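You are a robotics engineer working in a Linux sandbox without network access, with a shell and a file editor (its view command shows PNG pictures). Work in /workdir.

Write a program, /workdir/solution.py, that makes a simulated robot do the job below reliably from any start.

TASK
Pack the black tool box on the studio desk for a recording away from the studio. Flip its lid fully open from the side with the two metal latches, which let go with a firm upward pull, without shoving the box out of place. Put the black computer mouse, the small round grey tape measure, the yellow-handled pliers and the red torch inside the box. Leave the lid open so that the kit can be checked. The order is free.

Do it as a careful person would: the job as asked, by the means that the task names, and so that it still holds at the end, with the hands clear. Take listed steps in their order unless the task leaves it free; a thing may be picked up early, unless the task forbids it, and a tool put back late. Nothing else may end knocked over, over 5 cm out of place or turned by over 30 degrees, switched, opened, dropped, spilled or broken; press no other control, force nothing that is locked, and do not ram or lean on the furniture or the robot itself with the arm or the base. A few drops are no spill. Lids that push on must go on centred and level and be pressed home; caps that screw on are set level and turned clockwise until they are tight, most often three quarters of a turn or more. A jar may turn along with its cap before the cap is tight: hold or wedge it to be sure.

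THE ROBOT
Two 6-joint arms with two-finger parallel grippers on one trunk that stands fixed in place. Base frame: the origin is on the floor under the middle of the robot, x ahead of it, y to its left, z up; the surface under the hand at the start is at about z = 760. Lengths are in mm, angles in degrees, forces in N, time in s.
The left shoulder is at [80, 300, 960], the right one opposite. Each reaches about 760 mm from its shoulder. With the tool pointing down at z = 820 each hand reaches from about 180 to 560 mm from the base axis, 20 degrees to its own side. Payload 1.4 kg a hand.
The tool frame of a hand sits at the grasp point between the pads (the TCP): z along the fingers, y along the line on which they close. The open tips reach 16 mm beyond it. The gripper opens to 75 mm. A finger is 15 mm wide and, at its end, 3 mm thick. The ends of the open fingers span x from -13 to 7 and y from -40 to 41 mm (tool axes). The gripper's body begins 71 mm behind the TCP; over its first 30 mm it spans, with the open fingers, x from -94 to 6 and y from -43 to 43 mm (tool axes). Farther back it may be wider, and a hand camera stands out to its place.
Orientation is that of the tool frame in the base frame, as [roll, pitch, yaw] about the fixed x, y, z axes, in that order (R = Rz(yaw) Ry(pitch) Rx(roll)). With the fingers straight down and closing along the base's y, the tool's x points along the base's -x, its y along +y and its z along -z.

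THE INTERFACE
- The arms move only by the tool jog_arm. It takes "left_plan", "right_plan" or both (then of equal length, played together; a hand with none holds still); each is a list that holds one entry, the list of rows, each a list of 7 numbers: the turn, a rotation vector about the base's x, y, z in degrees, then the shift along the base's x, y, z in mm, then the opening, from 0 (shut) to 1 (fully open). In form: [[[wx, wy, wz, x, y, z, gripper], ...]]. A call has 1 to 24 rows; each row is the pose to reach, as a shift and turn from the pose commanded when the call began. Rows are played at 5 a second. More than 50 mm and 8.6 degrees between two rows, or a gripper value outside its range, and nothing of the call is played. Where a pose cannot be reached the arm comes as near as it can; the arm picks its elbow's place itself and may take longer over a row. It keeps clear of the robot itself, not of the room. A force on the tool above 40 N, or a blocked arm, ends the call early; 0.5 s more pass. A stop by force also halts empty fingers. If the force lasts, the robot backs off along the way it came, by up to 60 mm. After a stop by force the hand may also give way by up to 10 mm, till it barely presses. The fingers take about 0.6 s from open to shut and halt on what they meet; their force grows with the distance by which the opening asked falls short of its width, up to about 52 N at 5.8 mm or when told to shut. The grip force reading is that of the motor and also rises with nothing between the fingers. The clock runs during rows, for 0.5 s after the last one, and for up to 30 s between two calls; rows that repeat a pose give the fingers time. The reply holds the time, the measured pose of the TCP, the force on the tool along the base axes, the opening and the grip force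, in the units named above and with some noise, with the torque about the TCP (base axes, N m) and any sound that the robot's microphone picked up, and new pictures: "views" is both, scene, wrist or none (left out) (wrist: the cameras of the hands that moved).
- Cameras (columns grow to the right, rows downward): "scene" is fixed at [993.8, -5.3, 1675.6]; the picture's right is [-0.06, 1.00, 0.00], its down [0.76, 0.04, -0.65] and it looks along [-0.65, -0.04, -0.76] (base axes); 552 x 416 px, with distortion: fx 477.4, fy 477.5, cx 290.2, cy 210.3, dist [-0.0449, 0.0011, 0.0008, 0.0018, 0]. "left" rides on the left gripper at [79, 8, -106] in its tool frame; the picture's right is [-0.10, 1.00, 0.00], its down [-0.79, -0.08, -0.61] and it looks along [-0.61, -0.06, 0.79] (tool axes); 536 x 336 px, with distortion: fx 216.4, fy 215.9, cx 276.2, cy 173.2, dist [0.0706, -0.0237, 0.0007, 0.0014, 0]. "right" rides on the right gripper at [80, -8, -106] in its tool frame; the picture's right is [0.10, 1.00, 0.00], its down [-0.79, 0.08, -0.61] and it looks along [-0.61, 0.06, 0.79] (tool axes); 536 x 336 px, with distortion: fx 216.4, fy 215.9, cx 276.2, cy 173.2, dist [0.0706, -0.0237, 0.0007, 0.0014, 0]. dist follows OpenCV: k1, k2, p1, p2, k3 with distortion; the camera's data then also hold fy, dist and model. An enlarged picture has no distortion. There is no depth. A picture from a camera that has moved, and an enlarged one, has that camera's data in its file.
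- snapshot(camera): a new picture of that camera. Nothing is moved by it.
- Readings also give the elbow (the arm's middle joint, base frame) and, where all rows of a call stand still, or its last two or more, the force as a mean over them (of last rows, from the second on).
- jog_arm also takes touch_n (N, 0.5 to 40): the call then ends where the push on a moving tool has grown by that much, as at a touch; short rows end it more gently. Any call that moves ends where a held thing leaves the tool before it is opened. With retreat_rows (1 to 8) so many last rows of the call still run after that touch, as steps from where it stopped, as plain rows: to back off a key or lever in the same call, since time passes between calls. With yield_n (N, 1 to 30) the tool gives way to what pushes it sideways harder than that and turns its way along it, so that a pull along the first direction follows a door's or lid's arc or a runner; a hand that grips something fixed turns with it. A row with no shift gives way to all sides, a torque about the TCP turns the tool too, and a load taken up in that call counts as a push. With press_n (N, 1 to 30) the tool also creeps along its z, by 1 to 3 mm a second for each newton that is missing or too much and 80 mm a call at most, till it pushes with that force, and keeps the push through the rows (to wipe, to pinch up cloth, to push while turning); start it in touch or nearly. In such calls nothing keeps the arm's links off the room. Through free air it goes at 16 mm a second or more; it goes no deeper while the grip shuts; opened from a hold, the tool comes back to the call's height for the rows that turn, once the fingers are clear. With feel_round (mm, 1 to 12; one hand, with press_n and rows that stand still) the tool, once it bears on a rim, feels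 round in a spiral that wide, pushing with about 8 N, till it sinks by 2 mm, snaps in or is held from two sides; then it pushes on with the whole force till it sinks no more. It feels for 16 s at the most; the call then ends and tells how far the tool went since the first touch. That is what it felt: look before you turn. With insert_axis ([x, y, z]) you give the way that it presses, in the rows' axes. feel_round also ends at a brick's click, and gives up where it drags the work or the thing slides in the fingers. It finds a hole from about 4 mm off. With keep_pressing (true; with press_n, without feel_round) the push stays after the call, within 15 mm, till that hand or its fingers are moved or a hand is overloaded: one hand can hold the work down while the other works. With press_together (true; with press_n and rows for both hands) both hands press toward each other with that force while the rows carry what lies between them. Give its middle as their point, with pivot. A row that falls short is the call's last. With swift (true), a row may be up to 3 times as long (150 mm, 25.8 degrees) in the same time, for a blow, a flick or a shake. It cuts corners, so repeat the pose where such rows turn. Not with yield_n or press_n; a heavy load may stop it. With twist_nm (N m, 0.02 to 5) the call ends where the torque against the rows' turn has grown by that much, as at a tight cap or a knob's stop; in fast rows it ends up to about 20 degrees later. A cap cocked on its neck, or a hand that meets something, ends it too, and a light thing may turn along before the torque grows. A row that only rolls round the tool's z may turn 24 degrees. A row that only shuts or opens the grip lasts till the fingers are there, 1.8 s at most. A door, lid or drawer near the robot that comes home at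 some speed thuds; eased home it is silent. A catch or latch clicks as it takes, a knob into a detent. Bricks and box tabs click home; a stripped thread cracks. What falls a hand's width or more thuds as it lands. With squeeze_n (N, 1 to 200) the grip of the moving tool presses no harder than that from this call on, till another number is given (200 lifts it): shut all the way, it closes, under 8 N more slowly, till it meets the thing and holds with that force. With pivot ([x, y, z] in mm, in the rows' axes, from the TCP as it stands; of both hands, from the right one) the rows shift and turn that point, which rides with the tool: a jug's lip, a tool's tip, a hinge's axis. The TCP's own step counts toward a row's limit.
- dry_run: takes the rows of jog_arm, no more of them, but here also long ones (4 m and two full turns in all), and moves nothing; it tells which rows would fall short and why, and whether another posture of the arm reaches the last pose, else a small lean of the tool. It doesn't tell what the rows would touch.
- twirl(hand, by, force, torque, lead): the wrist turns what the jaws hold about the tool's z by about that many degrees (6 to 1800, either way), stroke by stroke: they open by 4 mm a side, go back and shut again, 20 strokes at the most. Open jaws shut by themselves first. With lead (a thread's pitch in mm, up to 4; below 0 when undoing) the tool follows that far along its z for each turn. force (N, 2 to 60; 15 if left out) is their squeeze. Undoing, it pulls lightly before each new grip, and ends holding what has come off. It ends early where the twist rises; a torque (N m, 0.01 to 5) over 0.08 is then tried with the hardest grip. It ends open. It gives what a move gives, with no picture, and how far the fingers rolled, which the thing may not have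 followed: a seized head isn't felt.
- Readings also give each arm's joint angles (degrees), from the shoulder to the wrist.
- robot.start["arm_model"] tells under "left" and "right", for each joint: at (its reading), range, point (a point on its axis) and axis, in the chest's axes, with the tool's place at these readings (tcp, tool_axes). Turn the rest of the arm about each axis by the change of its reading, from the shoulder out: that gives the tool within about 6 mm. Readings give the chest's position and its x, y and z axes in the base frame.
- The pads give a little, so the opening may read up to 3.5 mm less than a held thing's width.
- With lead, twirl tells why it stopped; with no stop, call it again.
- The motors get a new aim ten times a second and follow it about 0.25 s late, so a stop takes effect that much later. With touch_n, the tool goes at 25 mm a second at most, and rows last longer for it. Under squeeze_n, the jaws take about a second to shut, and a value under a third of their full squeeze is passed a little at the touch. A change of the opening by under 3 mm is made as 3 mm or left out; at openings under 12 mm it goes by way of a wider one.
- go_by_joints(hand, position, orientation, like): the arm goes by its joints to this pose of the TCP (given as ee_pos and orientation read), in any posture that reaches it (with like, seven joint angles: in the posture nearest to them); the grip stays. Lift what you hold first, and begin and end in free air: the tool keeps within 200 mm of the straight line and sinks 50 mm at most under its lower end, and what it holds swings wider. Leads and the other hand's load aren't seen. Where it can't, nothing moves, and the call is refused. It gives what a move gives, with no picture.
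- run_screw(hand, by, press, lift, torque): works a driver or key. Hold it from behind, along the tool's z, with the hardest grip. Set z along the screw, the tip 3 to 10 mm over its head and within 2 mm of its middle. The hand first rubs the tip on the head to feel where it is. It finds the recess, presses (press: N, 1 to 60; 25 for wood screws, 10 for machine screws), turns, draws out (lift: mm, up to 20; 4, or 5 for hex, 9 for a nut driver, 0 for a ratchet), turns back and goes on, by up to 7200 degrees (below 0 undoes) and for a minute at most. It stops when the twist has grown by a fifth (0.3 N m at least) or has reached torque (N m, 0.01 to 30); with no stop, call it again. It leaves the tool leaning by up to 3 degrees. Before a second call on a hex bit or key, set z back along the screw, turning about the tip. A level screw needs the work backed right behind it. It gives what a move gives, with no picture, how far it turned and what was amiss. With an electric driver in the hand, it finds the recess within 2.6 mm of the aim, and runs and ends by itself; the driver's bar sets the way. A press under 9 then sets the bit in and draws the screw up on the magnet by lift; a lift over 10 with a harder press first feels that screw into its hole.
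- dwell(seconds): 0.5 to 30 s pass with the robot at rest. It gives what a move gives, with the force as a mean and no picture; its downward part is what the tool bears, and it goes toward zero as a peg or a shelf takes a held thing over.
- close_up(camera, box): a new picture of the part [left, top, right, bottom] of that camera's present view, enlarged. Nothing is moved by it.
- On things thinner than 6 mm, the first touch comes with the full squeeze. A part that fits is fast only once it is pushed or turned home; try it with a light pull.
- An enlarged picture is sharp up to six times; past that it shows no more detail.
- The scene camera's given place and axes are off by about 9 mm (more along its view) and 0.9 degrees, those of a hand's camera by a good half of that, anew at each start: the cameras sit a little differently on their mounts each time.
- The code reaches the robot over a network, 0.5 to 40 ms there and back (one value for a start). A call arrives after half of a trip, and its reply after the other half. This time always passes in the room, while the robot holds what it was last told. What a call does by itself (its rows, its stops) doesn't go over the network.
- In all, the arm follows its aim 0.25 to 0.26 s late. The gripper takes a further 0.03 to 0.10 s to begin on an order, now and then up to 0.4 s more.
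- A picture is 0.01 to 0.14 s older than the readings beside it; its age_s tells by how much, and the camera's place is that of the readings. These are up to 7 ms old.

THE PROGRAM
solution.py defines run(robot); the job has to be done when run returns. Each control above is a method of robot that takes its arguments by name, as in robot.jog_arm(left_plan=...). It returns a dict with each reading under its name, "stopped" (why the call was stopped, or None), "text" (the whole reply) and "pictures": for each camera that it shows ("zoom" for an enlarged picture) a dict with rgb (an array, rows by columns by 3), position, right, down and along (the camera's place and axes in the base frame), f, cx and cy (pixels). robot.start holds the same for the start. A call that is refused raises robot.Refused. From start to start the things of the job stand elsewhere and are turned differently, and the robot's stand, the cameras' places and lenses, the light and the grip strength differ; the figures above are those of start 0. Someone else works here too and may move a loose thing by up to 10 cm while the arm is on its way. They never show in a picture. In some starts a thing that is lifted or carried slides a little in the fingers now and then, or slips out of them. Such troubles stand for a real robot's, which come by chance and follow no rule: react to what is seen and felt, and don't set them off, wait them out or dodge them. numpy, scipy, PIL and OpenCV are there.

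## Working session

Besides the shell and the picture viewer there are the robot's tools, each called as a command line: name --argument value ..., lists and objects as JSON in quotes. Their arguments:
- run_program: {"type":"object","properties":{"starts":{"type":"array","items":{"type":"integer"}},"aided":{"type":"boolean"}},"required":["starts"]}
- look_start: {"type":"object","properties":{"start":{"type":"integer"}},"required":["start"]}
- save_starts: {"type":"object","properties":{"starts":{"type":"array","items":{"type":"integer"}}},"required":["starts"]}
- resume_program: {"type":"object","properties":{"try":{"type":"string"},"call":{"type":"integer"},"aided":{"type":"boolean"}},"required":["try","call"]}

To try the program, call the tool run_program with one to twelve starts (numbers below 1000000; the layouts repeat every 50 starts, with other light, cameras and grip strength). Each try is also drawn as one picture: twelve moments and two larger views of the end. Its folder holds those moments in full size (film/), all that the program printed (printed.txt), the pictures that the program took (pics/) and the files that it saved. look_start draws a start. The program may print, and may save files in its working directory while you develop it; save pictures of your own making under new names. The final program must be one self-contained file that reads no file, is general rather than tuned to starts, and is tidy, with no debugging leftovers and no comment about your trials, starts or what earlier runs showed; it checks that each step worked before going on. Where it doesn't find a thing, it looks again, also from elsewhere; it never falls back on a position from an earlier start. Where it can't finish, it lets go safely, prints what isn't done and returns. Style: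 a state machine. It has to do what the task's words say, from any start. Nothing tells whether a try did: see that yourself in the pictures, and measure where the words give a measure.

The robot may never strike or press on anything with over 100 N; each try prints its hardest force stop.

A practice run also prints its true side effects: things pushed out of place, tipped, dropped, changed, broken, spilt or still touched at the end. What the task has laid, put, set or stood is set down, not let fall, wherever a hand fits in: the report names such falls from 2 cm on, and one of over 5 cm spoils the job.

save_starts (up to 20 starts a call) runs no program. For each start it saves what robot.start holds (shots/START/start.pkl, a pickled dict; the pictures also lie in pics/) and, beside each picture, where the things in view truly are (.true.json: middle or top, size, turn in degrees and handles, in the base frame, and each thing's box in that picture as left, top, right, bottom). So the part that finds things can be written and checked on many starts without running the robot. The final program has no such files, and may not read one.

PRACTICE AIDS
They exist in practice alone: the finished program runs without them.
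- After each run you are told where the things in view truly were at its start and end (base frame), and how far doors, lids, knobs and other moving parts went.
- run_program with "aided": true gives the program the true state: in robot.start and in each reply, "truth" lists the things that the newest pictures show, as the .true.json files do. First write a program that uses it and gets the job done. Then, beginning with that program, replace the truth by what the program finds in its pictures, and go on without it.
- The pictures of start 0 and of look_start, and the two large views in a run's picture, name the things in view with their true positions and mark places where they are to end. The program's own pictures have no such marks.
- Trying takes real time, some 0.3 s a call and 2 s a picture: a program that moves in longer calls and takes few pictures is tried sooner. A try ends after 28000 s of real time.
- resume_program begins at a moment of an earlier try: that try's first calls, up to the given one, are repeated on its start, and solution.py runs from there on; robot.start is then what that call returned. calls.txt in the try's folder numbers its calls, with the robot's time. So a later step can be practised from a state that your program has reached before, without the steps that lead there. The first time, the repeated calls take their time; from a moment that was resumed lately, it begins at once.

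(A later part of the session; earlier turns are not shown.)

run_program --starts '[44,57,71]' --aided true

```text
start 44: the program ran to its end; ended at 886 s after 417 calls; force stops 1, the hardest at 40 N; side effects: none; picture: runs/069_start44/film.png
truly, at the start (base frame, mm): tool box lid middle [480.0, 90.0, 927.0], turned to -0.0 degrees (shut 0.0, open 105.0); computer mouse middle [445.0, -259.0, 779.0], turned 128.0 degrees; tool box middle [480.0, 91.0, 821.0], turned -3.0 degrees; tape measure middle [224.0, 30.0, 793.0], turned 10.0 degrees; pliers middle [280.0, -401.0, 768.0], turned 61.0 degrees; torch middle [244.0, -170.0, 782.0], turned 37.0 degrees; notepad middle [380.0, 430.0, 764.0], turned -90.0 degrees; water bottle middle [590.0, 390.0, 866.0], turned -90.0 degrees; lid middle [590.0, 390.0, 970.0], turned -90.0 degrees; tumbler middle [490.0, -510.0, 806.0], turned -90.0 degrees; controller record key middle [670.0, -284.0, 794.0], slid to -0.0 (shut 0.0, open 3.0); controller play key middle [670.0, -318.0, 794.0], slid to -0.0 (shut 0.0, open 3.0); controller arm key middle [670.0, -250.0, 794.0], slid to -0.0 (shut 0.0, open 3.0); controller stop key middle [670.0, -352.0, 794.0], slid to -0.0 (shut 0.0, open 3.0); controller undo key middle [670.0, -386.0, 794.0], slid to -0.0 (shut 0.0, open 3.0); transport controller middle [710.0, -370.0, 775.0], turned -90.0 degrees
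truly, at the end (base frame, mm): tool box lid middle [474.0, 252.0, 977.0], turned to 105.0 degrees (shut 0.0, open 105.0); computer mouse middle [521.0, 117.0, 783.0], turned 110.0 degrees; tool box middle [469.0, 77.0, 821.0], turned -2.0 degrees; tape measure middle [342.0, 45.0, 797.0], turned -90.0 degrees; pliers middle [406.0, 83.0, 772.0], turned 156.0 degrees; torch middle [570.0, 45.0, 786.0], turned -168.0 degrees; notepad middle [380.0, 430.0, 764.0], turned -90.0 degrees; lid middle [590.0, 390.0, 970.0], turned -90.0 degrees; tumbler middle [490.0, -510.0, 806.0], turned -90.0 degrees; water bottle middle [590.0, 390.0, 866.0], turned -90.0 degrees; mug middle [520.0, -630.0, 807.0], turned -30.0 degrees
truly, parts that move: tool box lid turns from 0 (shut) to 105 (open) degrees: -0 at the start, -0 to 105 on the way, 105 at the end; controller record key slides from 0 (shut) to 3 (open) mm: -0 at the start, -0 to -0 on the way, -0 at the end; controller play key slides from 0 (shut) to 3 (open) mm: -0 at the start, -0 to -0 on the way, -0 at the end; controller arm key slides from 0 (shut) to 3 (open) mm: -0 at the start, -0 to -0 on the way, -0 at the end; controller stop key slides from 0 (shut) to 3 (open) mm: -0 at the start, -0 to -0 on the way, -0 at the end; controller undo key slides from 0 (shut) to 3 (open) mm: -0 at the start, -0 to -0 on the way, -0 at the end; interface mute key slides from 0 (shut) to 3 (open) mm: -0 at the start, -0 to -0 on the way, -0 at the end; interface speaker pair key slides from 0 (shut) to 3 (open) mm: -0 at the start, -0 to -0 on the way, -0 at the end
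0.54 true z [-3. 49.] tilt 14 [-30.    2.1   1.3]
tape measure Staging right [   0.2   17.7    5.9    3.1   64.9  502.4 -181.  -156.2] -10.1 loss 34.06 fall 0.0
torch Packing left [  0.5  30.    4.  -14.6  68.5 109.1 -28.   25.3  13.3  32.2 -10.2] 18.05 loss 0.0 fall 2.55
  hover [ -2.3 -12.8   1.5] 0.45 rival [-3.2 -2.5 -0. ] 0.46 true z [ 0. 44.] tilt 0 [-22.8  15.5  -0.6]
  hover [-6.8 -6.6  0.7] 0.37 rival [ 30.7 -30.  175.9] 0.26 true z [ 0. 44.] tilt 0 [-19.6  14.6  -0.7]
  down [-0.2  0.9 -6.2] dz 5.49 43.38
  grip 29.4 [ 0.3 -0.  -5. ]
  over 29.4 true z [121. 181.] tilt 13 
  call 320 the left forearm leant on something, up to 6 N
  set 29.4 [ 1.1 -0.1 10.5] true z [ 3. 67.] tilt 14 
  call 322 the left forearm leant on something, up to 7 N
  call 323 the left forearm leant on something, up to 6 N
  left true z [ 4. 48.] tilt 0 [-20.2  11.1  -1.9]
  spot 2 True torch [  4.6   4.4 356.8] 0.6 true z [ 4. 48.] tilt 0 [-24.8   6.7   1.3]
tape measure Packing right [   0.2   17.7    4.6    3.8   37.1 -110.6  -45.5   22.3   73.7   17.6    4. ] -8.36 loss 32.11 fall 0.16
tape measure Staging right [   0.2   18.1    4.9    3.    35.3  347.  -204.6 -131.2] -8.27 loss 32.08 fall 0.0
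  hover hidden
  hover hidden
  down [0.3 3.2 4.2] dz -3.77 92.12
  grip 31.9 [-0.2  1.3  6.8]
  over 31.8 true z [ 72. 143.] tilt 4 
  set 31.8 [-0.5 -0.2  0.3] true z [ 7. 76.] tilt 4 
  left true z [ 0. 67.] tilt 1 [-23.5   6.5   0.4]
  spot 2 False tape measure [ -8.1  -6.8 359.5] 0.36 true z [ 0. 67.] tilt 1 [-15.4  13.3   0.8]
  spot 3 False tape measure [ -0.8   2.7 179.9] 0.58 true z [ 0. 67.] tilt 1 [ -22.8    3.8 -179.5]
tape measure Packing right [  -0.5   12.7   -0.1   -0.2   90.  -125.2  -37.4   42.9   88.9   12.7   -0.4] 23.95 loss 0.0 fall 0.08
  hover [ 1.1  1.8 -2.3] 0.4 rival [  0.8   0.4 178.6] 0.4 true z [ 0. 67.] tilt 1 [ -23.9    2.  -177.2]
  hover [-1.9  0.8  4. ] 0.3 rival [-4.4  1.2 -5.5] 0.31 true z [ 0. 67.] tilt 1 [-21.4   2.  178.2]
  down [ 1.2 -0.3 -1. ] dz 0.72 125.93
  grip 31.8 [2.2 0.5 0.2]
  over 31.8 true z [128. 196.] tilt 1 
  set 31.8 [ 0.7 -0.2  5.1] true z [ 4. 71.] tilt 1 
  left true z [ 4. 71.] tilt 1 [ -25.     1.2 -179.1]
  spot 2 True tape measure [-37.    6.1   3.5] 0.24 true z [ 4. 71.] tilt 1 [ 12.   -4.9 177.4]
  spot 3 True tape measure [  2.6   1.2 181.2] 0.36 true z [ 4. 71.] tilt 1 [-27.7   0.   -0.3]
== 411 finish t 870
box fit [ 1.4 -0.5 -0.2] 104.21 0.36 0.22
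== 417 done t 886
The kit is in the box and the lid is open.

start 57: the program ran to its end; ended at 914 s after 450 calls; force stops 0; side effects: none; picture: runs/069_start57/film.png
truly, at the start (base frame, mm): tool box lid middle [575.0, -3.0, 927.0], turned to -0.0 degrees (shut 0.0, open 105.0); computer mouse middle [576.0, -388.0, 779.0], turned -54.0 degrees; tool box middle [574.0, -3.0, 821.0], turned 89.0 degrees; tape measure middle [341.0, 234.0, 793.0], turned -109.0 degrees; pliers middle [399.0, -444.0, 768.0], turned -61.0 degrees; torch middle [325.0, 7.0, 782.0], turned -124.0 degrees; notepad middle [430.0, 430.0, 764.0], turned -90.0 degrees; water bottle middle [640.0, 390.0, 866.0], turned -90.0 degrees; tumbler middle [540.0, -510.0, 806.0], turned -90.0 degrees; lid middle [640.0, 390.0, 970.0], turned -90.0 degrees; controller record key middle [720.0, -284.0, 794.0], slid to -0.0 (shut 0.0, open 3.0); controller play key middle [720.0, -318.0, 794.0], slid to -0.0 (shut 0.0, open 3.0); controller arm key middle [720.0, -250.0, 794.0], slid to -0.0 (shut 0.0, open 3.0); controller stop key middle [720.0, -352.0, 794.0], slid to -0.0 (shut 0.0, open 3.0); controller undo key middle [720.0, -386.0, 794.0], slid to -0.0 (shut 0.0, open 3.0); controller bounce key middle [720.0, -420.0, 794.0], slid to -0.0 (shut 0.0, open 3.0)
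truly, at the end (base frame, mm): tool box lid middle [410.0, -4.0, 977.0], turned to 105.0 degrees (shut 0.0, open 105.0); computer mouse middle [616.0, 55.0, 783.0], turned -43.0 degrees; tool box middle [584.0, -14.0, 821.0], turned 87.0 degrees; tape measure middle [579.0, -134.0, 811.0], turned -95.0 degrees; pliers middle [595.0, -103.0, 772.0], turned 78.0 degrees; torch middle [515.0, -101.0, 780.0], turned 93.0 degrees; notepad middle [430.0, 430.0, 764.0], turned -90.0 degrees; lid middle [640.0, 390.0, 970.0], turned -90.0 degrees; tumbler middle [540.0, -510.0, 806.0], turned -90.0 degrees; water bottle middle [640.0, 390.0, 866.0], turned -90.0 degrees; mug middle [570.0, -630.0, 807.0], turned -30.0 degrees
truly, parts that move: tool box lid turns from 0 (shut) to 105 (open) degrees: -0 at the start, -0 to 105 on the way, 105 at the end; controller record key slides from 0 (shut) to 3 (open) mm: -0 at the start, -0 to -0 on the way, -0 at the end; controller play key slides from 0 (shut) to 3 (open) mm: -0 at the start, -0 to -0 on the way, -0 at the end; controller arm key slides from 0 (shut) to 3 (open) mm: -0 at the start, -0 to -0 on the way, -0 at the end; controller stop key slides from 0 (shut) to 3 (open) mm: -0 at the start, -0 to -0 on the way, -0 at the end; controller undo key slides from 0 (shut) to 3 (open) mm: -0 at the start, -0 to -0 on the way, -0 at the end; controller bounce key slides from 0 (shut) to 3 (open) mm: -0 at the start, -0 to -0 on the way, -0 at the end; interface mute key slides from 0 (shut) to 3 (open) mm: -0 at the start, -0 to -0 on the way, -0 at the end
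0.9  0.3  3.3]
  adrift right [ 0.9  0.5 -0.5]
box fit [-3.6  0.5  0.4] 104.17 0.33 0.19
tape measure Packing right [   0.5   30.    -1.7   -0.6   87.  -122.5   -4.6   59.    82.7   35.1   -5. ] 12.47 loss 0.0 fall 11.33
  hover [5.1 8.6 1.3] 0.41 rival [-0.3 -0.8 -1.5] 0.41 true z [ 0. 67.] tilt 1 [-5.2 -6.6 -0.1]
  hover [ 4.  11.4 -4. ] 0.41 rival [ 0.2 -0.  -0.9] 0.41 true z [ 0. 67.] tilt 1 [ -6.9 -12.6   4.1]
  down [1.1 0.3 1.6] dz -1.95 28.81
  grip 31.9 [14.3  1.7 11.9]
  over 31.9 true z [146. 228.] tilt 12 
  set 31.9 [-1.6 -0.4  1.9] true z [ 22. 106.] tilt 14 
  left true z [16. 86.] tilt 2 [6.8 7.9 1.8]
  spot 2 True tape measure [-45.8  15.6 351.4] 0.3 true z [16. 86.] tilt 2 [52.7 -7.7 10.4]
  spot 3 True tape measure [ 12.8  13.7 359.8] 0.33 true z [16. 86.] tilt 2 [-6.  -5.8  2. ]
  spot 4 True tape measure [ 12.6  14.8 365.8] 0.35 true z [16. 86.] tilt 2 [-5.8 -6.9 -4. ]
== 351 find t 731
  spot 2 False mouse [25.7 19.9  4.6] 0.52 true z [ 0. 38.] tilt 0 [ 8.6 11.3 -4.9]
mouse Staging right [ -0.5  11.5  -1.6  -0.9  90.  288.2  66.3  90.5] -24.55 loss 8.0 fall 0.0
  hover [ 2.5  3.8 -4. ] 0.43 rival [-0.6 -0.2 -1.5] 0.45 true z [ 0. 38.] tilt 0 [ 6.   7.5 -0.9]
  hover [ 3.8  3.4 -0.5] 0.36 rival [-105.8   89.8  -18.3] 0.37 true z [ 0. 38.] tilt 0 [ 3.6  5.9 -1.6]
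  down [-1.2 -1.2  0.1] dz 0.21 44.09
  grip 59.4 [-0.2  0.5  0.5]
  over 58.5 true z [ 66. 109.] tilt 3 
  set 58.5 [-0.8 -1.1  4.2] true z [-2. 40.] tilt 3 
  left true z [ 0. 38.] tilt 0 [ 2.6 -2.2 -0.2]
  spot 2 False mouse [0.7 0.7 4.7] 0.4 true z [ 0. 38.] tilt 0 [ 1.9 -2.9 -4.9]
  spot 3 False mouse [3.  0.9 9.6] 0.46 true z [ 0. 38.] tilt 0 [-0.4 -3.1 -9.9]
mouse Packing left [  0.5 -17.3   7.4 -18.2  37.  110.2 -37.9  19.6 -82.3  54.3   9.9] -22.09 loss 4.88 fall 36.14
  hover [-1.5 -3.6 -0.9] 0.39 rival [-1.3 -1.4 -6. ] 0.44 true z [ 0. 38.] tilt 0 [ 1.1  0.5 -9. ]
  hover [ 0.7 -1.6  2.5] 0.42 rival [-12.2  -4.3 -26.2] 0.44 true z [ 0. 38.] tilt 0 [ -0.5   0.1 -12. ]
  down [-4.3  2.2 -1.9] dz 0.86 85.82
  grip 64.1 [-4.2  1.9 -1.2]
  over 63.0 true z [108. 233.] tilt 72 
  set 63.0 [ 3.7  1.1 12.2] true z [ -3. 123.] tilt 72 
  left true z [ 4. 42.] tilt 0 [-15.3 -15.2 -18.4]
  spot 2 True mouse [-11.6 -22.2 -14.3] 0.45 true z [ 4. 42.] tilt 0 [-3.7  7.  -4.1]
  spot 3 True mouse [-15.1 -21.3 -21.4] 0.47 true z [ 4. 42.] tilt 0 [-0.2  6.1  3. ]
== 442 finish t 887
box fit [ 4.6  1.  -0.3] 106.17 0.33 0.21
== 450 done t 914
The kit is in the box and the lid is open.

start 71: the program ran to its end; ended at 1339 s after 662 calls; force stops 3, the hardest at 40 N; side effects: none; picture: runs/069_start71/film.png
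truly, at the start (base frame, mm): tool box lid middle [631.0, 37.0, 927.0], turned to -0.0 degrees (shut 0.0, open 105.0); computer mouse middle [509.0, -301.0, 779.0], turned -119.0 degrees; tool box middle [630.0, 37.0, 821.0], turned 88.0 degrees; tape measure middle [296.0, 39.0, 793.0], turned -74.0 degrees; pliers middle [269.0, -377.0, 768.0], turned 119.0 degrees; torch middle [291.0, -67.0, 782.0], turned 24.0 degrees; notepad middle [430.0, 430.0, 764.0], turned -90.0 degrees; water bottle middle [640.0, 390.0, 866.0], turned -90.0 degrees; tumbler middle [540.0, -510.0, 806.0], turned -90.0 degrees; lid middle [640.0, 390.0, 970.0], turned -90.0 degrees; controller play key middle [720.0, -318.0, 794.0], slid to -0.0 (shut 0.0, open 3.0); controller record key middle [720.0, -284.0, 794.0], slid to -0.0 (shut 0.0, open 3.0); controller stop key middle [720.0, -352.0, 794.0], slid to -0.0 (shut 0.0, open 3.0); controller arm key middle [720.0, -250.0, 794.0], slid to -0.0 (shut 0.0, open 3.0); controller undo key middle [720.0, -386.0, 794.0], slid to -0.0 (shut 0.0, open 3.0); controller bounce key middle [720.0, -420.0, 794.0], slid to -0.0 (shut 0.0, open 3.0)
truly, at the end (base frame, mm): tool box lid middle [650.0, 81.0, 927.0], turned to -0.0 degrees (shut 0.0, open 105.0); computer mouse middle [509.0, -301.0, 779.0], turned -119.0 degrees; tool box middle [649.0, 81.0, 822.0], turned 87.0 degrees; tape measure middle [287.0, 36.0, 793.0], turned -81.0 degrees; pliers middle [269.0, -377.0, 768.0], turned 119.0 degrees; torch middle [291.0, -67.0, 782.0], turned 24.0 degrees; notepad middle [430.0, 430.0, 764.0], turned -90.0 degrees; lid middle [640.0, 390.0, 970.0], turned -90.0 degrees; tumbler middle [540.0, -510.0, 806.0], turned -90.0 degrees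; water bottle middle [640.0, 390.0, 866.0], turned -90.0 degrees; mug middle [570.0, -630.0, 807.0], turned -30.0 degrees
truly, parts that move: tool box lid turns from 0 (shut) to 105 (open) degrees: -0 at the start, -0 to 24.1 on the way, -0 at the end; controller play key slides from 0 (shut) to 3 (open) mm: -0 at the start, -0 to -0 on the way, -0 at the end; controller record key slides from 0 (shut) to 3 (open) mm: -0 at the start, -0 to -0 on the way, -0 at the end; controller stop key slides from 0 (shut) to 3 (open) mm: -0 at the start, -0 to -0 on the way, -0 at the end; controller arm key slides from 0 (shut) to 3 (open) mm: -0 at the start, -0 to -0 on the way, -0 at the end; controller undo key slides from 0 (shut) to 3 (open) mm: -0 at the start, -0 to -0 on the way, -0 at the end; controller bounce key slides from 0 (shut) to 3 (open) mm: -0 at the start, -0 to -0 on the way, -0 at the end; interface mute key slides from 0 (shut) to 3 (open) mm: -0 at the start, -0 to -0 on the way, -0 at the end
assed its limit at 40 N
  call 385 heard: click
386 blow 1 width 0.0 | lid -0.0 z 1 1 box [17.4 26.4] 0.0
unlatch: the carry bar is not in the hand
== 387 recover t 797
  adrift left [-4.  -2.3 -8.8]
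  adrift right [-0.1  2.9  7.1]
box fit [-28.3  22.6  -0.1] 1.33 0.39 0
box fit [-28.1  20.6   0.4] 0.81 0.48 0
== 404 unlatch t 826
lift left 18 [ -0.7 -11.7 -22.4 -12.9   0.4] 17 Knock [   1.     9.     7.5 -102.7] 9
441 blow 1 width 22.0 | lid 24.1 z 1 87 box [ 22.3 -46.4] 3.0
unlatch: the carry bar is not in the hand
== 451 recover t 917
box fit [14.2  6.8  2.4] 3.45 0.41 0
== 462 unlatch t 934
lift left 18 [ -0.5 -14.2 -32.7 -17.1   0.1] 15 Knock [  -0.7    9.3    9.2 -119.6] 9
  call 470 heard: click
  call 491 STOP row 3 (right hand): the force on the tool passed its limit at 40 N
492 blow 0 width 0.0 | lid 1.9 z 1 8 box [28.   6.1] 3.0
unlatch: the carry bar is not in the hand
== 493 recover t 992
  anchor left [ -6.6   1.6 -17. ] [ 1.2  3.1 -0.5]
  adrift left [-0.9 -0.9  3.7]
  adrift right [3.1 1.5 6.4]
box fit [-9.1 29.4  1.3] 3.66 0.38 0
== 507 unlatch t 1017
lift left 18 [ -0.1 -12.2 -24.9 -14.7   1.1] 17 Knock [   1.7    8.5    7.5 -112.7] 9
  call 529 heard: click
535 set back [2.5 3.4 2. ] latched False | lid -0.0 z 1 1 box [ 7. -2.] 1.0
box fit [ 0.8  3.6 -1.1] 1.33 0.41 0.1
== 542 open_lid t 1091
lift left 103 [ -0.3 -18.6 -27.3  14.4  -0.1] 13 None
open_lid: the lid does not come up
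== 560 recover t 1128
box fit [-3.  -1.3 -0. ] 0.58 0.42 0
== 570 unlatch t 1147
lift left 18 [ -0.6 -13.2 -26.8 -16.2  -0.1] 16 Knock [  -0.2    7.9    7.4 -109.1] 9
  call 585 STOP row 5 (left hand): the arm was blocked
unlatch: the hand was stopped at the carry bar
== 597 recover t 1212
  adrift left [ 1.2 -0.8  2.5]
  adrift right [ 0.1  0.2 -2.2]
box fit [ 1.3 -0.2 -0.5] 0.4 0.4 0
== 610 unlatch t 1232
lift left 18 [ -0.7  -8.5 -29.4 -17.5   0.6] 16 Knock [   0.7    8.5    8.5 -114.5] 9
  call 634 STOP row 4 (left hand): the held thing left the tool
  call 634 heard: click
635 blow 1 width 0.0 | lid -0.0 z 1 1 box [ 44.6 -17.6] -1.0
unlatch: the carry bar is not in the hand
== 636 recover t 1284
  adrift left [ 1.6  1.2 -1.6]
  adrift right [-0.7 -0.4 -0.2]
box fit [24.1 35.2 -1.2] 1.29 0.43 0
box fit [23.6 35.3 -1. ] 1.81 0.55 0
== 654 finish t 1314
box fit [-0.3  0.2 -0.4] 1.2 0.45 0
== 662 done t 1339
Not done: the pliers is not in the box; the torch is not in the box; the mouse is not in the box; the tape measure is not in the box; the lid is not open.
```

```bash
cd /workdir/runs; cat 069_start71/printed.txt | cut -c1-220
```

```text
== 0 survey t 0
matches 862 box [628.9  43.2  88.2] 0.61
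brink 226.6 -2.8 chest 161.0 0.4
pliers [ 263.1 -378.4  479.1] 0.72 [ 5.9  1.4 -0.1]
torch [289.8 -64.3  25.1] 0.79 [ 1.2 -2.7 -1.1]
mouse [ 509.  -295.   328.5] 0.63 [ 0.  -6.   2.5]
tape measure [293.5  41.9 105. ] 0.63 [   2.5   -2.9 -179. ]
== 48 find_latches t 85
fittings [628.9  43.2  88.2] 0.4 0.05 0.18 0.0
== 56 unlatch t 117
lift left 18 [ -0.7 -12.  -28.7 -16.    2.1] 16 Knock [   0.8    8.     7.9 -111.9] 9
  call 89 STOP row 3 (right hand): the force on the tool passed its limit at 40 N
90 blow 0 width 20.8 | lid 1.4 z 1 6 box [17.5 22.4] 1.0
  call 91 heard: click
unlatch: the hands were stopped short
== 94 recover t 232
  adrift left [-7.  -8.  -8.4]
  adrift right [ 0.4 -1.1  3.1]
box fit [0.6 4.5 0.9] 1.01 0.43 0
== 107 unlatch t 251
lift left 18 [ -0.6 -11.  -23.1 -13.8   0.9] 17 Knock [   2.7    8.5    7.5 -102.6] 9
  call 140 STOP row 4 (left hand): the held thing left the tool
  call 140 heard: click
141 blow 1 width 0.0 | lid -0.0 z 1 1 box [ 18.9 -31.5] 2.0
unlatch: the carry bar is not in the hand
== 142 recover t 317
  adrift left [ 0.1 -1.2 -3.9]
  adrift right [-0.3 -0.8 -2.2]
box fit [41.1 10.6  1.5] 1.68 0.43 0
box fit [42.7 10.1  2.3] 0.54 0.51 0
== 163 unlatch t 364
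lift left 18 [ -0.2  -9.1 -35.4 -17.8  -0.2] 15 Knock [  -0.6    9.4    9.2 -119.5] 9
  call 193 STOP row 3 (left hand): the held thing left the tool
194 blow 1 width 0.0 | lid -0.0 z 1 1 box [ 11.5 -38.2] 2.0
unlatch: the carry bar is not in the hand
== 195 recover t 425
  adrift left [-2.   3.8 -8.3]
  adrift right [ 9.  -9.5  8.9]
box fit [31.8  6.9 -0.7] 0.85 0.43 0
== 208 unlatch t 445
lift left 18 [ -0.8 -11.4 -36.3 -18.5   0.4] 15 Knock [  -1.3   10.     9.2 -118.8] 9
  call 229 STOP row 5 (left hand): the held thing left the tool
unlatch: the carry bar is not in the hand
== 229 recover t 492
  adrift left [ 0.9 -0.2  2. ]
  adrift right [-1.1  2.1 -3.1]
box fit [ 3.  -2.7 -0.1] 1.37 0.38 0
== 242 unlatch t 512
lift left 18 [ -0.2 -14.3 -35.5 -18.8   1.2] 15 Knock [  -0.1    9.9    9.5 -119.3] 9
  call 273 STOP row 4 (left hand): the held thing left the tool
274 blow 0 width 0.0 | lid 2.1 z 1 8 box [ 34.9 -24.2] 4.0
unlatch: the carry bar is not in the hand
== 275 recover t 575
  adrift left [-0.3  0.5 10.8]
  adrift right [ 0.1 -2.9 -2.9]
box fit [19.6 31.5  1.2] 3.48 0.48 0
box fit [20.  29.7  1.3] 3.62 0.53 0
== 292 unlatch t 604
lift left 18 [ -0.1 -14.2 -30.8 -14.5   0.9] 16 Knock [   0.5    9.8    9.4 -119.3] 9
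318 set back [6.4 1.7 2.1] latched False | lid 2.1 z 1 8 box [  8. -11.] 2.0
box fit [6.7 5.8 0.2] 3.18 0.41 0.12
== 325 open_lid t 676
lift left 103 [  0.5  26.4 -32.1  13.    0.6] 11 None
  call 336 heard: click
open_lid: the lid does not come up
== 344 recover t 715
box fit [-3.8  0.   0.1] 0.34 0.45 0
== 352 unlatch t 726
lift left 18 [ -0.8 -12.3 -29.2 -16.8   1.1] 16 Knock [   0.1    7.7    7.9 -119.3] 9
  call 385 STOP row 3 (right hand): the force on the tool passed its limit at 40 N
  call 385 heard: click
386 blow 1 width 0.0 | lid -0.0 z 1 1 box [17.4 26.4] 0.0
unlatch: the carry bar is not in the hand
== 387 recover t 797
  adrift left [-4.  -2.3 -8.8]
  adrift right [-0.1  2.9  7.1]
box fit [-28.3  22.6  -0.1] 1.33 0.39 0
box fit [-28.1  20.6   0.4] 0.81 0.48 0
== 404 unlatch t 826
lift left 18 [ -0.7 -11.7 -22.4 -12.9   0.4] 17 Knock [   1.     9.     7.5 -102.7] 9
441 blow 1 width 22.0 | lid 24.1 z 1 87 box [ 22.3 -46.4] 3.0
unlatch: the carry bar is not in the hand
== 451 recover t 917
box fit [14.2  6.8  2.4] 3.45 0.41 0
== 462 unlatch t 934
lift left 18 [ -0.5 -14.2 -32.7 -17.1   0.1] 15 Knock [  -0.7    9.3    9.2 -119.6] 9
  call 470 heard: click
  call 491 STOP row 3 (right hand): the force on the tool passed its limit at 40 N
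492 blow 0 width 0.0 | lid 1.9 z 1 8 box [28.   6.1] 3.0
unlatch: the carry bar is not in the hand
== 493 recover t 992
  anchor left [ -6.6   1.6 -17. ] [ 1.2  3.1 -0.5]
  adrift left [-0.9 -0.9  3.7]
  adrift right [3.1 1.5 6.4]
box fit [-9.1 29.4  1.3] 3.66 0.38 0
== 507 unlatch t 1017
lift left 18 [ -0.1 -12.2 -24.9 -14.7   1.1] 17 Knock [   1.7    8.5    7.5 -112.7] 9
  call 529 heard: click
535 set back [2.5 3.4 2. ] latched False | lid -0.0 z 1 1 box [ 7. -2.] 1.0
box fit [ 0.8  3.6 -1.1] 1.33 0.41 0.1
== 542 open_lid t 1091
lift left 103 [ -0.3 -18.6 -27.3  14.4  -0.1] 13 None
open_lid: the lid does not come up
== 560 recover t 1128
box fit [-3.  -1.3 -0. ] 0.58 0.42 0
== 570 unlatch t 1147
lift left 18 [ -0.6 -13.2 -26.8 -16.2  -0.1] 16 Knock [  -0.2    7.9    7.4 -109.1] 9
  call 585 STOP row 5 (left hand): the arm was blocked
unlatch: the hand was stopped at the carry bar
== 597 recover t 1212
  adrift left [ 1.2 -0.8  2.5]
  adrift right [ 0.1  0.2 -2.2]
box fit [ 1.3 -0.2 -0.5] 0.4 0.4 0
== 610 unlatch t 1232
lift left 18 [ -0.7  -8.5 -29.4 -17.5   0.6] 16 Knock [   0.7    8.5    8.5 -114.5] 9
  call 634 STOP row 4 (left hand): the held thing left the tool
  call 634 heard: click
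635 blow 1 width 0.0 | lid -0.0 z 1 1 box [ 44.6 -17.6] -1.0
unlatch: the carry bar is not in the hand
== 636 recover t 1284
  adrift left [ 1.6  1.2 -1.6]
  adrift right [-0.7 -0.4 -0.2]
box fit [24.1 35.2 -1.2] 1.29 0.43 0
box fit [23.6 35.3 -1. ] 1.81 0.55 0
== 654 finish t 1314
box fit [-0.3  0.2 -0.4] 1.2 0.45 0
== 662 done t 1339
Not done: the pliers is not in the box; the torch is not in the box; the mouse is not in the box; the tape measure is not in the box; the lid is not open.
```

```bash
cd /workdir/runs; cat 069_start57/printed.txt | cut -c1-200 | head -90; echo ======; cat 069_start44/printed.txt | cut -c1-200 | head -90
```

```text
== 0 survey t 0
matches 793 box [569.8 -11.3 267.5] 0.61
brink 225.47 -4.4 chest 159.03 -1.2
pliers [ 389.6 -443.4  297.7] 0.76 [ 9.4 -0.6  1.3]
torch [318.9   3.6 235.7] 0.79 [6.1 3.4 0.3]
mouse [ 565.1 -397.    43.5] 0.58 [10.9  9.  -7.5]
tape measure [341.1 232.  249.7] 0.61 [-0.1  2.   1.3]
== 48 find_latches t 85
fittings [569.8 -11.3 267.5] 0.17 0.42 -0.06 0.23
== 56 unlatch t 118
lift right 18 [  1.  -16.3 -15.4 -11.4  -0.9] 17 Knock [  1.2 -10.    7.4  86.6] 9
94 blow 0 width 21.8 | lid 5.7 z 1 22 box [-10.5 -10.5] -2.0
113 set back [11.4 -8.6 -0. ] latched False | lid 2.4 z 1 9 box [-10.5 -10.5] -2.0
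box fit [ 0.9 -3.7 -1.7] 3.36 0.37 0.15
== 119 open_lid t 269
lift right 103 [  0.6 -19.  -15.9  14.5   1.1] 15 None
137 lifted 22.4 [-2.6 -3.2  9.7] | lid 96.6 z 1 205 box [-10.2 -10.8] -2.0
143 left | lid 105.0 z 1 199 box [-10.2 -10.8] -2.0
box fit [-3.2  2.1 -0.7] 104.99 0.3 0.17
149 end | lid 105.0 z 1 199 box [-10.2 -10.8] -2.0
pliers Packing right [  -0.5   46.7   -4.7  -39.8   67.9 -131.5   -4.1   35.2   82.3   30.    -5.9] -3.22 loss 0.9 fall 23.69
  hover [-2.6  4.9  0. ] 0.5 rival [-0.   0.1 -0.1] 0.5 true z [-2. 17.] tilt 1 [12.  -5.5  1.3]
  hover [-2.4  4.4  0.3] 0.41 rival [-0.1  0.  -0. ] 0.41 true z [-2. 17.] tilt 1 [11.8 -5.2  1. ]
  down [ 1.1  0.3 -1.7] dz 0.34 142.39
  grip 54.3 [ 1.9  0.7 -1.6]
  over 54.3 true z [123. 190.] tilt 17 
  set 54.3 [-1.  -1.7  4.6] true z [ 1. 65.] tilt 16 
  left true z [ 2. 21.] tilt 1 [16.3 10.2 -0.5]
  spot 2 True pliers [ 2.5  1.2 -1.5] 0.69 true z [ 2. 21.] tilt 1 [13.9  9.   1. ]
torch Staging left [   0.3   36.4    6.7  -12.    54.8  262.6 -197.    77.4] -9.76 loss 8.0 fall 0.0
  hover [3.4 2.7 0.1] 0.42 rival [ 66.6 -18.3 -94.2] 0.27 true z [ 0. 44.] tilt 0 [2.7 0.7 0.2]
  hover [ 2.5  3.5 -0.8] 0.36 rival [ 63.2 -24.1 -90.7] 0.25 true z [ 0. 44.] tilt 0 [ 3.1 -0.1  1. ]
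  down [-1.4 -1.8 -2.7] dz 2.78 83.96
  grip 29.4 [-1.2 -2.2 -1.2]
  over 29.1 true z [48. 99.] tilt 3 
  set 29.1 [ 2.4 -1.7  7.7] true z [-1. 47.] tilt 2 
  left true z [ 0. 44.] tilt 0 [6.8 3.9 1.5]
  spot 2 False torch [-4.9 -8.5  1.1] 0.55 true z [ 0. 44.] tilt 0 [11.7 12.4  0.4]
torch Packing right [  -0.5   48.4   23.9  -29.5   72.7 -121.6    7.9   58.5   83.6   34.6   -3. ] -3.52 loss 0.28 fall 22.58
  hover [ 0.4 13.1  0.9] 0.54 rival [ 0.1 -0.4 -0.1] 0.54 true z [ 0. 44.] tilt 0 [11.2 -0.8 -0.5]
  hover [ 0.9 13.3 -0.5] 0.47 rival [ -3.6 -15.1   0.3] 0.37 true z [ 0. 44.] tilt 0 [11.  -1.6  0. ]
  down [-1.2 -0.2 -7.2] dz 5.1 136.05
  grip 28.3 [-0.6  1.8  1.4]
  over 28.3 true z [121. 220.] tilt 27 
  set 28.3 [-2.2 -1.5  6.9] true z [-1. 97.] tilt 27 
  left true z [-18.  59.] tilt 143 [-54.9  14.1  10.3]
  spot 2 True torch [-63.   14.8   6.8] 0.63 true z [-18.  59.] tilt 143 [ 8.1 -0.7  3.5]
mouse Packing right [  -0.5   10.3   -8.1    0.7   84.  -117.3   19.6   56.    85.3   37.6   -0.8] -0.36 loss 0.0 fall 31.93
  hover [ 1.6  1.  -4. ] 0.41 rival [ 0.2  0.1 -0. ] 0.41 true z [ 0. 38.] tilt 0 [ 9.4  8.  -3.5]
  hover [ 2.7  0.9 -4. ] 0.39 rival [ 84.3 -74.9  26.9] 0.35 true z [ 0. 38.] tilt 0 [ 7.6  7.8 -1.3]
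  down [-1.9  0.4  0.6] dz -0.31 61.36
  grip 58.8 [-1.8  1.   1.1]
  call 290 STOP row 1 (right hand): the held thing left the tool
put: the right arm met something on its way
== 290 recover t 621
  slipped at [ 550.4 -390.9  871.2] 0.0 true z [ 0. 38.] tilt 0 [19.9 36.6  1.6]
  adrift left [-0.9  0.3  3.3]
  adrift right [ 0.9  0.5 -0.5]
box fit [-3.6  0.5  0.4] 104.17 0.33 0.19
tape measure Packing right [   0.5   30.    -1.7   -0.6   87.  -122.5   -4.6   59.    82.7   35.1   -5. ] 12.47 loss 0.0 fall 11.33
  hover [5.1 8.6 1.3] 0.41 rival [-0.3 -0.8 -1.5] 0.41 true z [ 0. 67.] tilt 1 [-5.2 -6.6 -0.1]
  hover [ 4.  11.4 -4. ] 0.41 rival [ 0.2 -0.  -0.9] 0.41 true z [ 0. 67.] tilt 1 [ -6.9 -12.6   4.1]
  down [1.1 0.3 1.6] dz -1.95 28.81
  grip 31.9 [14.3  1.7 11.9]
  over 31.9 true z [146. 228.] tilt 12 
  set 31.9 [-1.6 -0.4  1.9] true z [ 22. 106.] tilt 14 
  left true z [16. 86.] tilt 2 [6.8 7.9 1.8]
  spot 2 True tape measure [-45.8  15.6 351.4] 0.3 true z [16. 86.] tilt 2 [52.7 -7.7 10.4]
  spot 3 True tape measure [ 12.8  13.7 359.8] 0.33 true z [16. 86.] tilt 2 [-6.  -5.8  2. ]
  spot 4 True tape measure [ 12.6  14.8 365.8] 0.35 true z [16. 86.] tilt 2 [-5.8 -6.9 -4. ]
== 351 find t 731
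  spot 2 False mouse [25.7 19.9  4.6] 0.52 true z [ 0. 38.] tilt 0 [ 8.6 11.3 -4.9]
mouse Staging right [ -0.5  11.5  -1.6  -0.9  90.  288.2  66.3  90.5] -24.55 loss 8.0 fall 0.0
  hover [ 2.5  3.8 -4. ] 0.43 rival [-0.6 -0.2 -1.5] 0.45 true z [ 0. 38.] tilt 0 [ 6.   7.5 -0.9]
  hover [ 3.8  3.4 -0.5] 0.36 rival [-105.8   89.8  -18.3] 0.37 true z [ 0. 38.] tilt 0 [ 3.6  5.9 -1.6]
  down [-1.2 -1.2  0.1] dz 0.21 44.09
  grip 59.4 [-0.2  0.5  0.5]
  over 58.5 true z [ 66. 109.] tilt 3 
  set 58.5 [-0.8 -1.1  4.2] true z [-2. 40.] tilt 3 
  left true z [ 0. 38.] tilt 0 [ 2.6 -2.2 -0.2]
  spot 2 False mouse [0.7 0.7 4.7] 0.4 true z [ 0. 38.] tilt 0 [ 1.9 -2.9 -4.9]
  spot 3 False mouse [3.  0.9 9.6] 0.46 true z [ 0. 38.] tilt 0 [-0.4 -3.1 -9.9]
mouse Packing left [  0.5 -17.3   7.4 -18.2  37.  110.2 -37.9  19.6 -82.3  54.3   9.9] -22.09 loss 4.88 fall 36.14
  hover [-1.5 -3.6 -0.9] 0.39 rival [-1.3 -1.4 -6. ] 0.44 true z [ 0. 38.] tilt 0 [ 1.1  0.5 -9. ]
  hover [ 0.7 -1.6  2.5] 0.42 rival [-12.2  -4.3 -26.2] 0.44 true z [ 0. 38.] tilt 0 [ -0.5   0.1 -12. ]
  down [-4.3  2.2 -1.9] dz 0.86 85.82
  grip 64.1 [-4.2  1.9 -1.2]
  over 63.0 true z [108. 233.] tilt 72 
  set 63.0 [ 3.7  1.1 12.2] true z [ -3. 123.] tilt 72 
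  left true z [ 4. 42.] tilt 0 [-15.3 -15.2 -18.4]
======
== 0 survey t 0
matches 767 box [508.9  85.9 356.9] 0.56
brink 204.99 -3.6 chest 187.0 -0.4
pliers [ 290.1 -404.7  420.7] 0.71 [-10.1   3.7   0.3]
torch [ 267.7 -173.6   36.6] 0.75 [-23.7   3.6   0.4]
mouse [ 468.1 -268.6  215.2] 0.61 [-23.1   9.6   2.8]
tape measure [245.5  27.3  14.5] 0.48 [-21.5   2.7  -4.5]
== 48 find_latches t 86
fittings [508.9  85.9 356.9] 0.36 0.26 0.17 -0.02
fittings [508.9  85.9 356.9] 0.36 0.26 0.18 -0.03
== 63 unlatch t 136
lift left 18 [-0.9 17.4 -3.6 -2.1 -2.1] 17 Flick [-0.1  7.5  0.3 94.5] 13
  call 80 left  SHORT (row 1: the arm can't take that pose from this posture; short by 0.0 mm and 4.0 degrees)
  call 89 left  SHORT (row 1: joint 4 at its end (1 is at the shoulder); short by 21.0 mm and 6.0 degrees)
  call 92 left  SHORT (row 1: the arm can't take that pose from this posture; short by 0.0 mm and 6.0 degrees)
  call 93 left  SHORT (row 1: joint 4 at its end (1 is at the shoulder); short by 17.0 mm and 2.0 degrees)
  call 94 left  SHORT (row 1: joint 4 at its end (1 is at the shoulder); short by 6.0 mm and 1.0 degrees)
  call 95 STOP row 3 (left hand): the force on the tool passed its limit at 40 N
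unlatch: the hand was stopped at the carry bar
== 96 recover t 249
  call 101 STOP row 20 (left hand): the arm was blocked
recover: the left arm met something on its way
== 101 recover t 263
  adrift left [ 0.1 -1.   2.7]
  adrift right [ 0.5 -0.7 -1. ]
box fit [ 7.9  2.9 -1. ] 2.01 0.36 0
== 109 unlatch t 270
lift left 18 [-0.7 17.  -2.1 -1.9 -1.8] 17 Flick [ 0.9  9.8  0.2 98.2] 13
147 blow 0 width 22.0 | lid 14.1 z 1 52 box [-11.1 -14.7] 1.0
164 set back [  0.  -14.7  -0.6] latched False | lid 2.1 z 1 8 box [-10.1 -14.7] 1.0
box fit [-11.   -1.8  -0. ] 3.78 0.24 0.19
box fit [-15.2   2.6   1. ] 3.12 0.39 0.15
== 174 open_lid t 383
lift left 103 [-1.  30.   3.3 11.6  3.1] 16 None
188 lifted 22.6 [-2.3  1.5  5.4] | lid 102.3 z 1 201 box [-10.3 -14.5] 1.0
193 left | lid 105.0 z 1 199 box [-10.3 -14.5] 1.0
box fit [-1.1  4.2 -0.3] 103.34 0.34 0.21
198 end | lid 105.0 z 1 199 box [-10.3 -14.5] 1.0
pliers Packing right [ -0.5  -2.9  -0.8  -2.5  90.  -59.4  -6.9  22.  153.8  -3.1  -6.1] 23.37 loss 0.0 fall 1.89
  hover [-1.7  0.7 -0.5] 0.64 rival [   0.    -0.1 -360. ] 0.64 true z [-2. 17.] tilt 1 [-8.4  3.   0.8]
  hover [-0.1  1.5 -0.3] 0.61 rival [  -0.4   -0.  -359.7] 0.61 true z [-2. 17.] tilt 1 [-8.3  1.4  1.1]
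  down [1.  3.3 2. ] dz -1.9 137.06
  grip 49.1 [0.6 2.1 3. ]
  over 49.0 true z [133. 154.] tilt 5 
  set 49.0 [-1.1 -1.7  4.7] true z [ 5. 24.] tilt 5 
  left true z [ 2. 21.] tilt 1 [-25.4  11.1   2.5]
  spot 2 True pliers [ 4.5 -0.9  0.5] 0.71 true z [ 2. 21.] tilt 1 [-29.9  12.    2. ]
torch Packing right [ -0.5  -4.9  13.8   5.1  89.6  32.5  29.1   5.9 152.5  -2.6 -27.7] 22.43 loss 0.0 fall 2.13
  hover [-1.6  3.6 -0.1] 0.56 rival [ 0.1 -0.  -0.1] 0.56 true z [ 0. 44.] tilt 0 [35.9 18.  -1.6]
  hover [-5.2 13.2  3.5] 0.22 rival [62.6  3.9 -5.3] 0.43 true z [ 0. 44.] tilt 0 [42.1  5.3 -5.1]
== 244 find t 514
  spot 2 False torch [62.  15.8 -2.4] 0.6 true z [ 0. 44.] tilt 0 [-25.1   2.6   0.8]
mouse Packing right [ 0.5 34.8  2.1  0.7 89.7 56.9 29.8  5.5 18.2 38.5 11.1] 21.02 loss 0.0 fall 4.21
  hover [ 2.4  0.4 -1.3] 0.45 rival [  83.7  -87.6 -155.3] 0.49 true z [ 0. 38.] tilt 0 [-25.6   9.2   4.1]
  hover [-0.7  3.4  0.1] 0.4 rival [  64.4 -112.1 -162.9] 0.43 true z [ 0. 38.] tilt 0 [-23.5   6.6   3.8]
  down [-0.1 -0.   0.3] dz -0.2 119.86
  grip 61.9 [-0.1 -0.4  0.5]
  over 61.9 true z [123. 176.] tilt 8 
  set 61.9 [2.7 1.9 7.6] true z [ 1. 54.] tilt 9 
  left true z [-3. 49.] tilt 14 [-35.    9.5   2.8]
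  spot 2 True mouse [ -5.    7.4 361.5] 0.54 true z [-3. 49.] tilt 14 [-30.    2.1   1.3]
tape measure Staging right [   0.2   17.7    5.9    3.1   64.9  502.4 -181.  -156.2] -10.1 loss 34.06 fall 0.0
torch Packing left [  0.5  30.    4.  -14.6  68.5 109.1 -28.   25.3  13.3  32.2 -10.2] 18.05 loss 0.0 fall 2.55
  hover [ -2.3 -12.8   1.5] 0.45 rival [-3.2 -2.5 -0. ] 0.46 true z [ 0. 44.] tilt 0 [-22.8  15.5  -0.6]
  hover [-6.8 -6.6  0.7] 0.37 rival [ 30.7 -30.  175.9] 0.26 true z [ 0. 44.] tilt 0 [-19.6  14.6  -0.7]
  down [-0.2  0.9 -6.2] dz 5.49 43.38
  grip 29.4 [ 0.3 -0.  -5. ]
  over 29.4 true z [121. 181.] tilt 13 
  call 320 the left forearm leant on something, up to 6 N
  set 29.4 [ 1.1 -0.1 10.5] true z [ 3. 67.] tilt 14 
  call 322 the left forearm leant on something, up to 7 N
  call 323 the left forearm leant on something, up to 6 N
  left true z [ 4. 48.] tilt 0 [-20.2  11.1  -1.9]
  spot 2 True torch [  4.6   4.4 356.8] 0.6 true z [ 4. 48.] tilt 0 [-24.8   6.7   1.3]
tape measure Packing right [   0.2   17.7    4.6    3.8   37.1 -110.6  -45.5   22.3   73.7   17.6    4. ] -8.36 loss 32.11 fall 0.16
tape measure Staging right [   0.2   18.1    4.9    3.    35.3  347.  -204.6 -131.2] -8.27 loss 32.08 fall 0.0
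  hover hidden
  hover hidden
  down [0.3 3.2 4.2] dz -3.77 92.12
  grip 31.9 [-0.2  1.3  6.8]
  over 31.8 true z [ 72. 143.] tilt 4 
  set 31.8 [-0.5 -0.2  0.3] true z [ 7. 76.] tilt 4 
  left true z [ 0. 67.] tilt 1 [-23.5   6.5   0.4]
  spot 2 False tape measure [ -8.1  -6.8 359.5] 0.36 true z [ 0. 67.] tilt 1 [-15.4  13.3   0.8]
  spot 3 False tape measure [ -0.8   2.7 179.9] 0.58 true z [ 0. 67.] tilt 1 [ -22.8    3.8 -179.5]
tape measure Packing right [  -0.5   12.7   -0.1   -0.2   90.  -125.2  -37.4   42.9   88.9   12.7   -0.4] 23.95 loss 0.0 fall 0.08
  hover [ 1.1  1.8 -2.3] 0.4 rival [  0.8   0.4 178.6] 0.4 true z [ 0. 67.] tilt 1 [ -23.9    2.  -177.2]
  hover [-1.9  0.8  4. ] 0.3 rival [-4.4  1.2 -5.5] 0.31 true z [ 0. 67.] tilt 1 [-21.4   2.  178.2]
  down [ 1.2 -0.3 -1. ] dz 0.72 125.93
  grip 31.8 [2.2 0.5 0.2]
```

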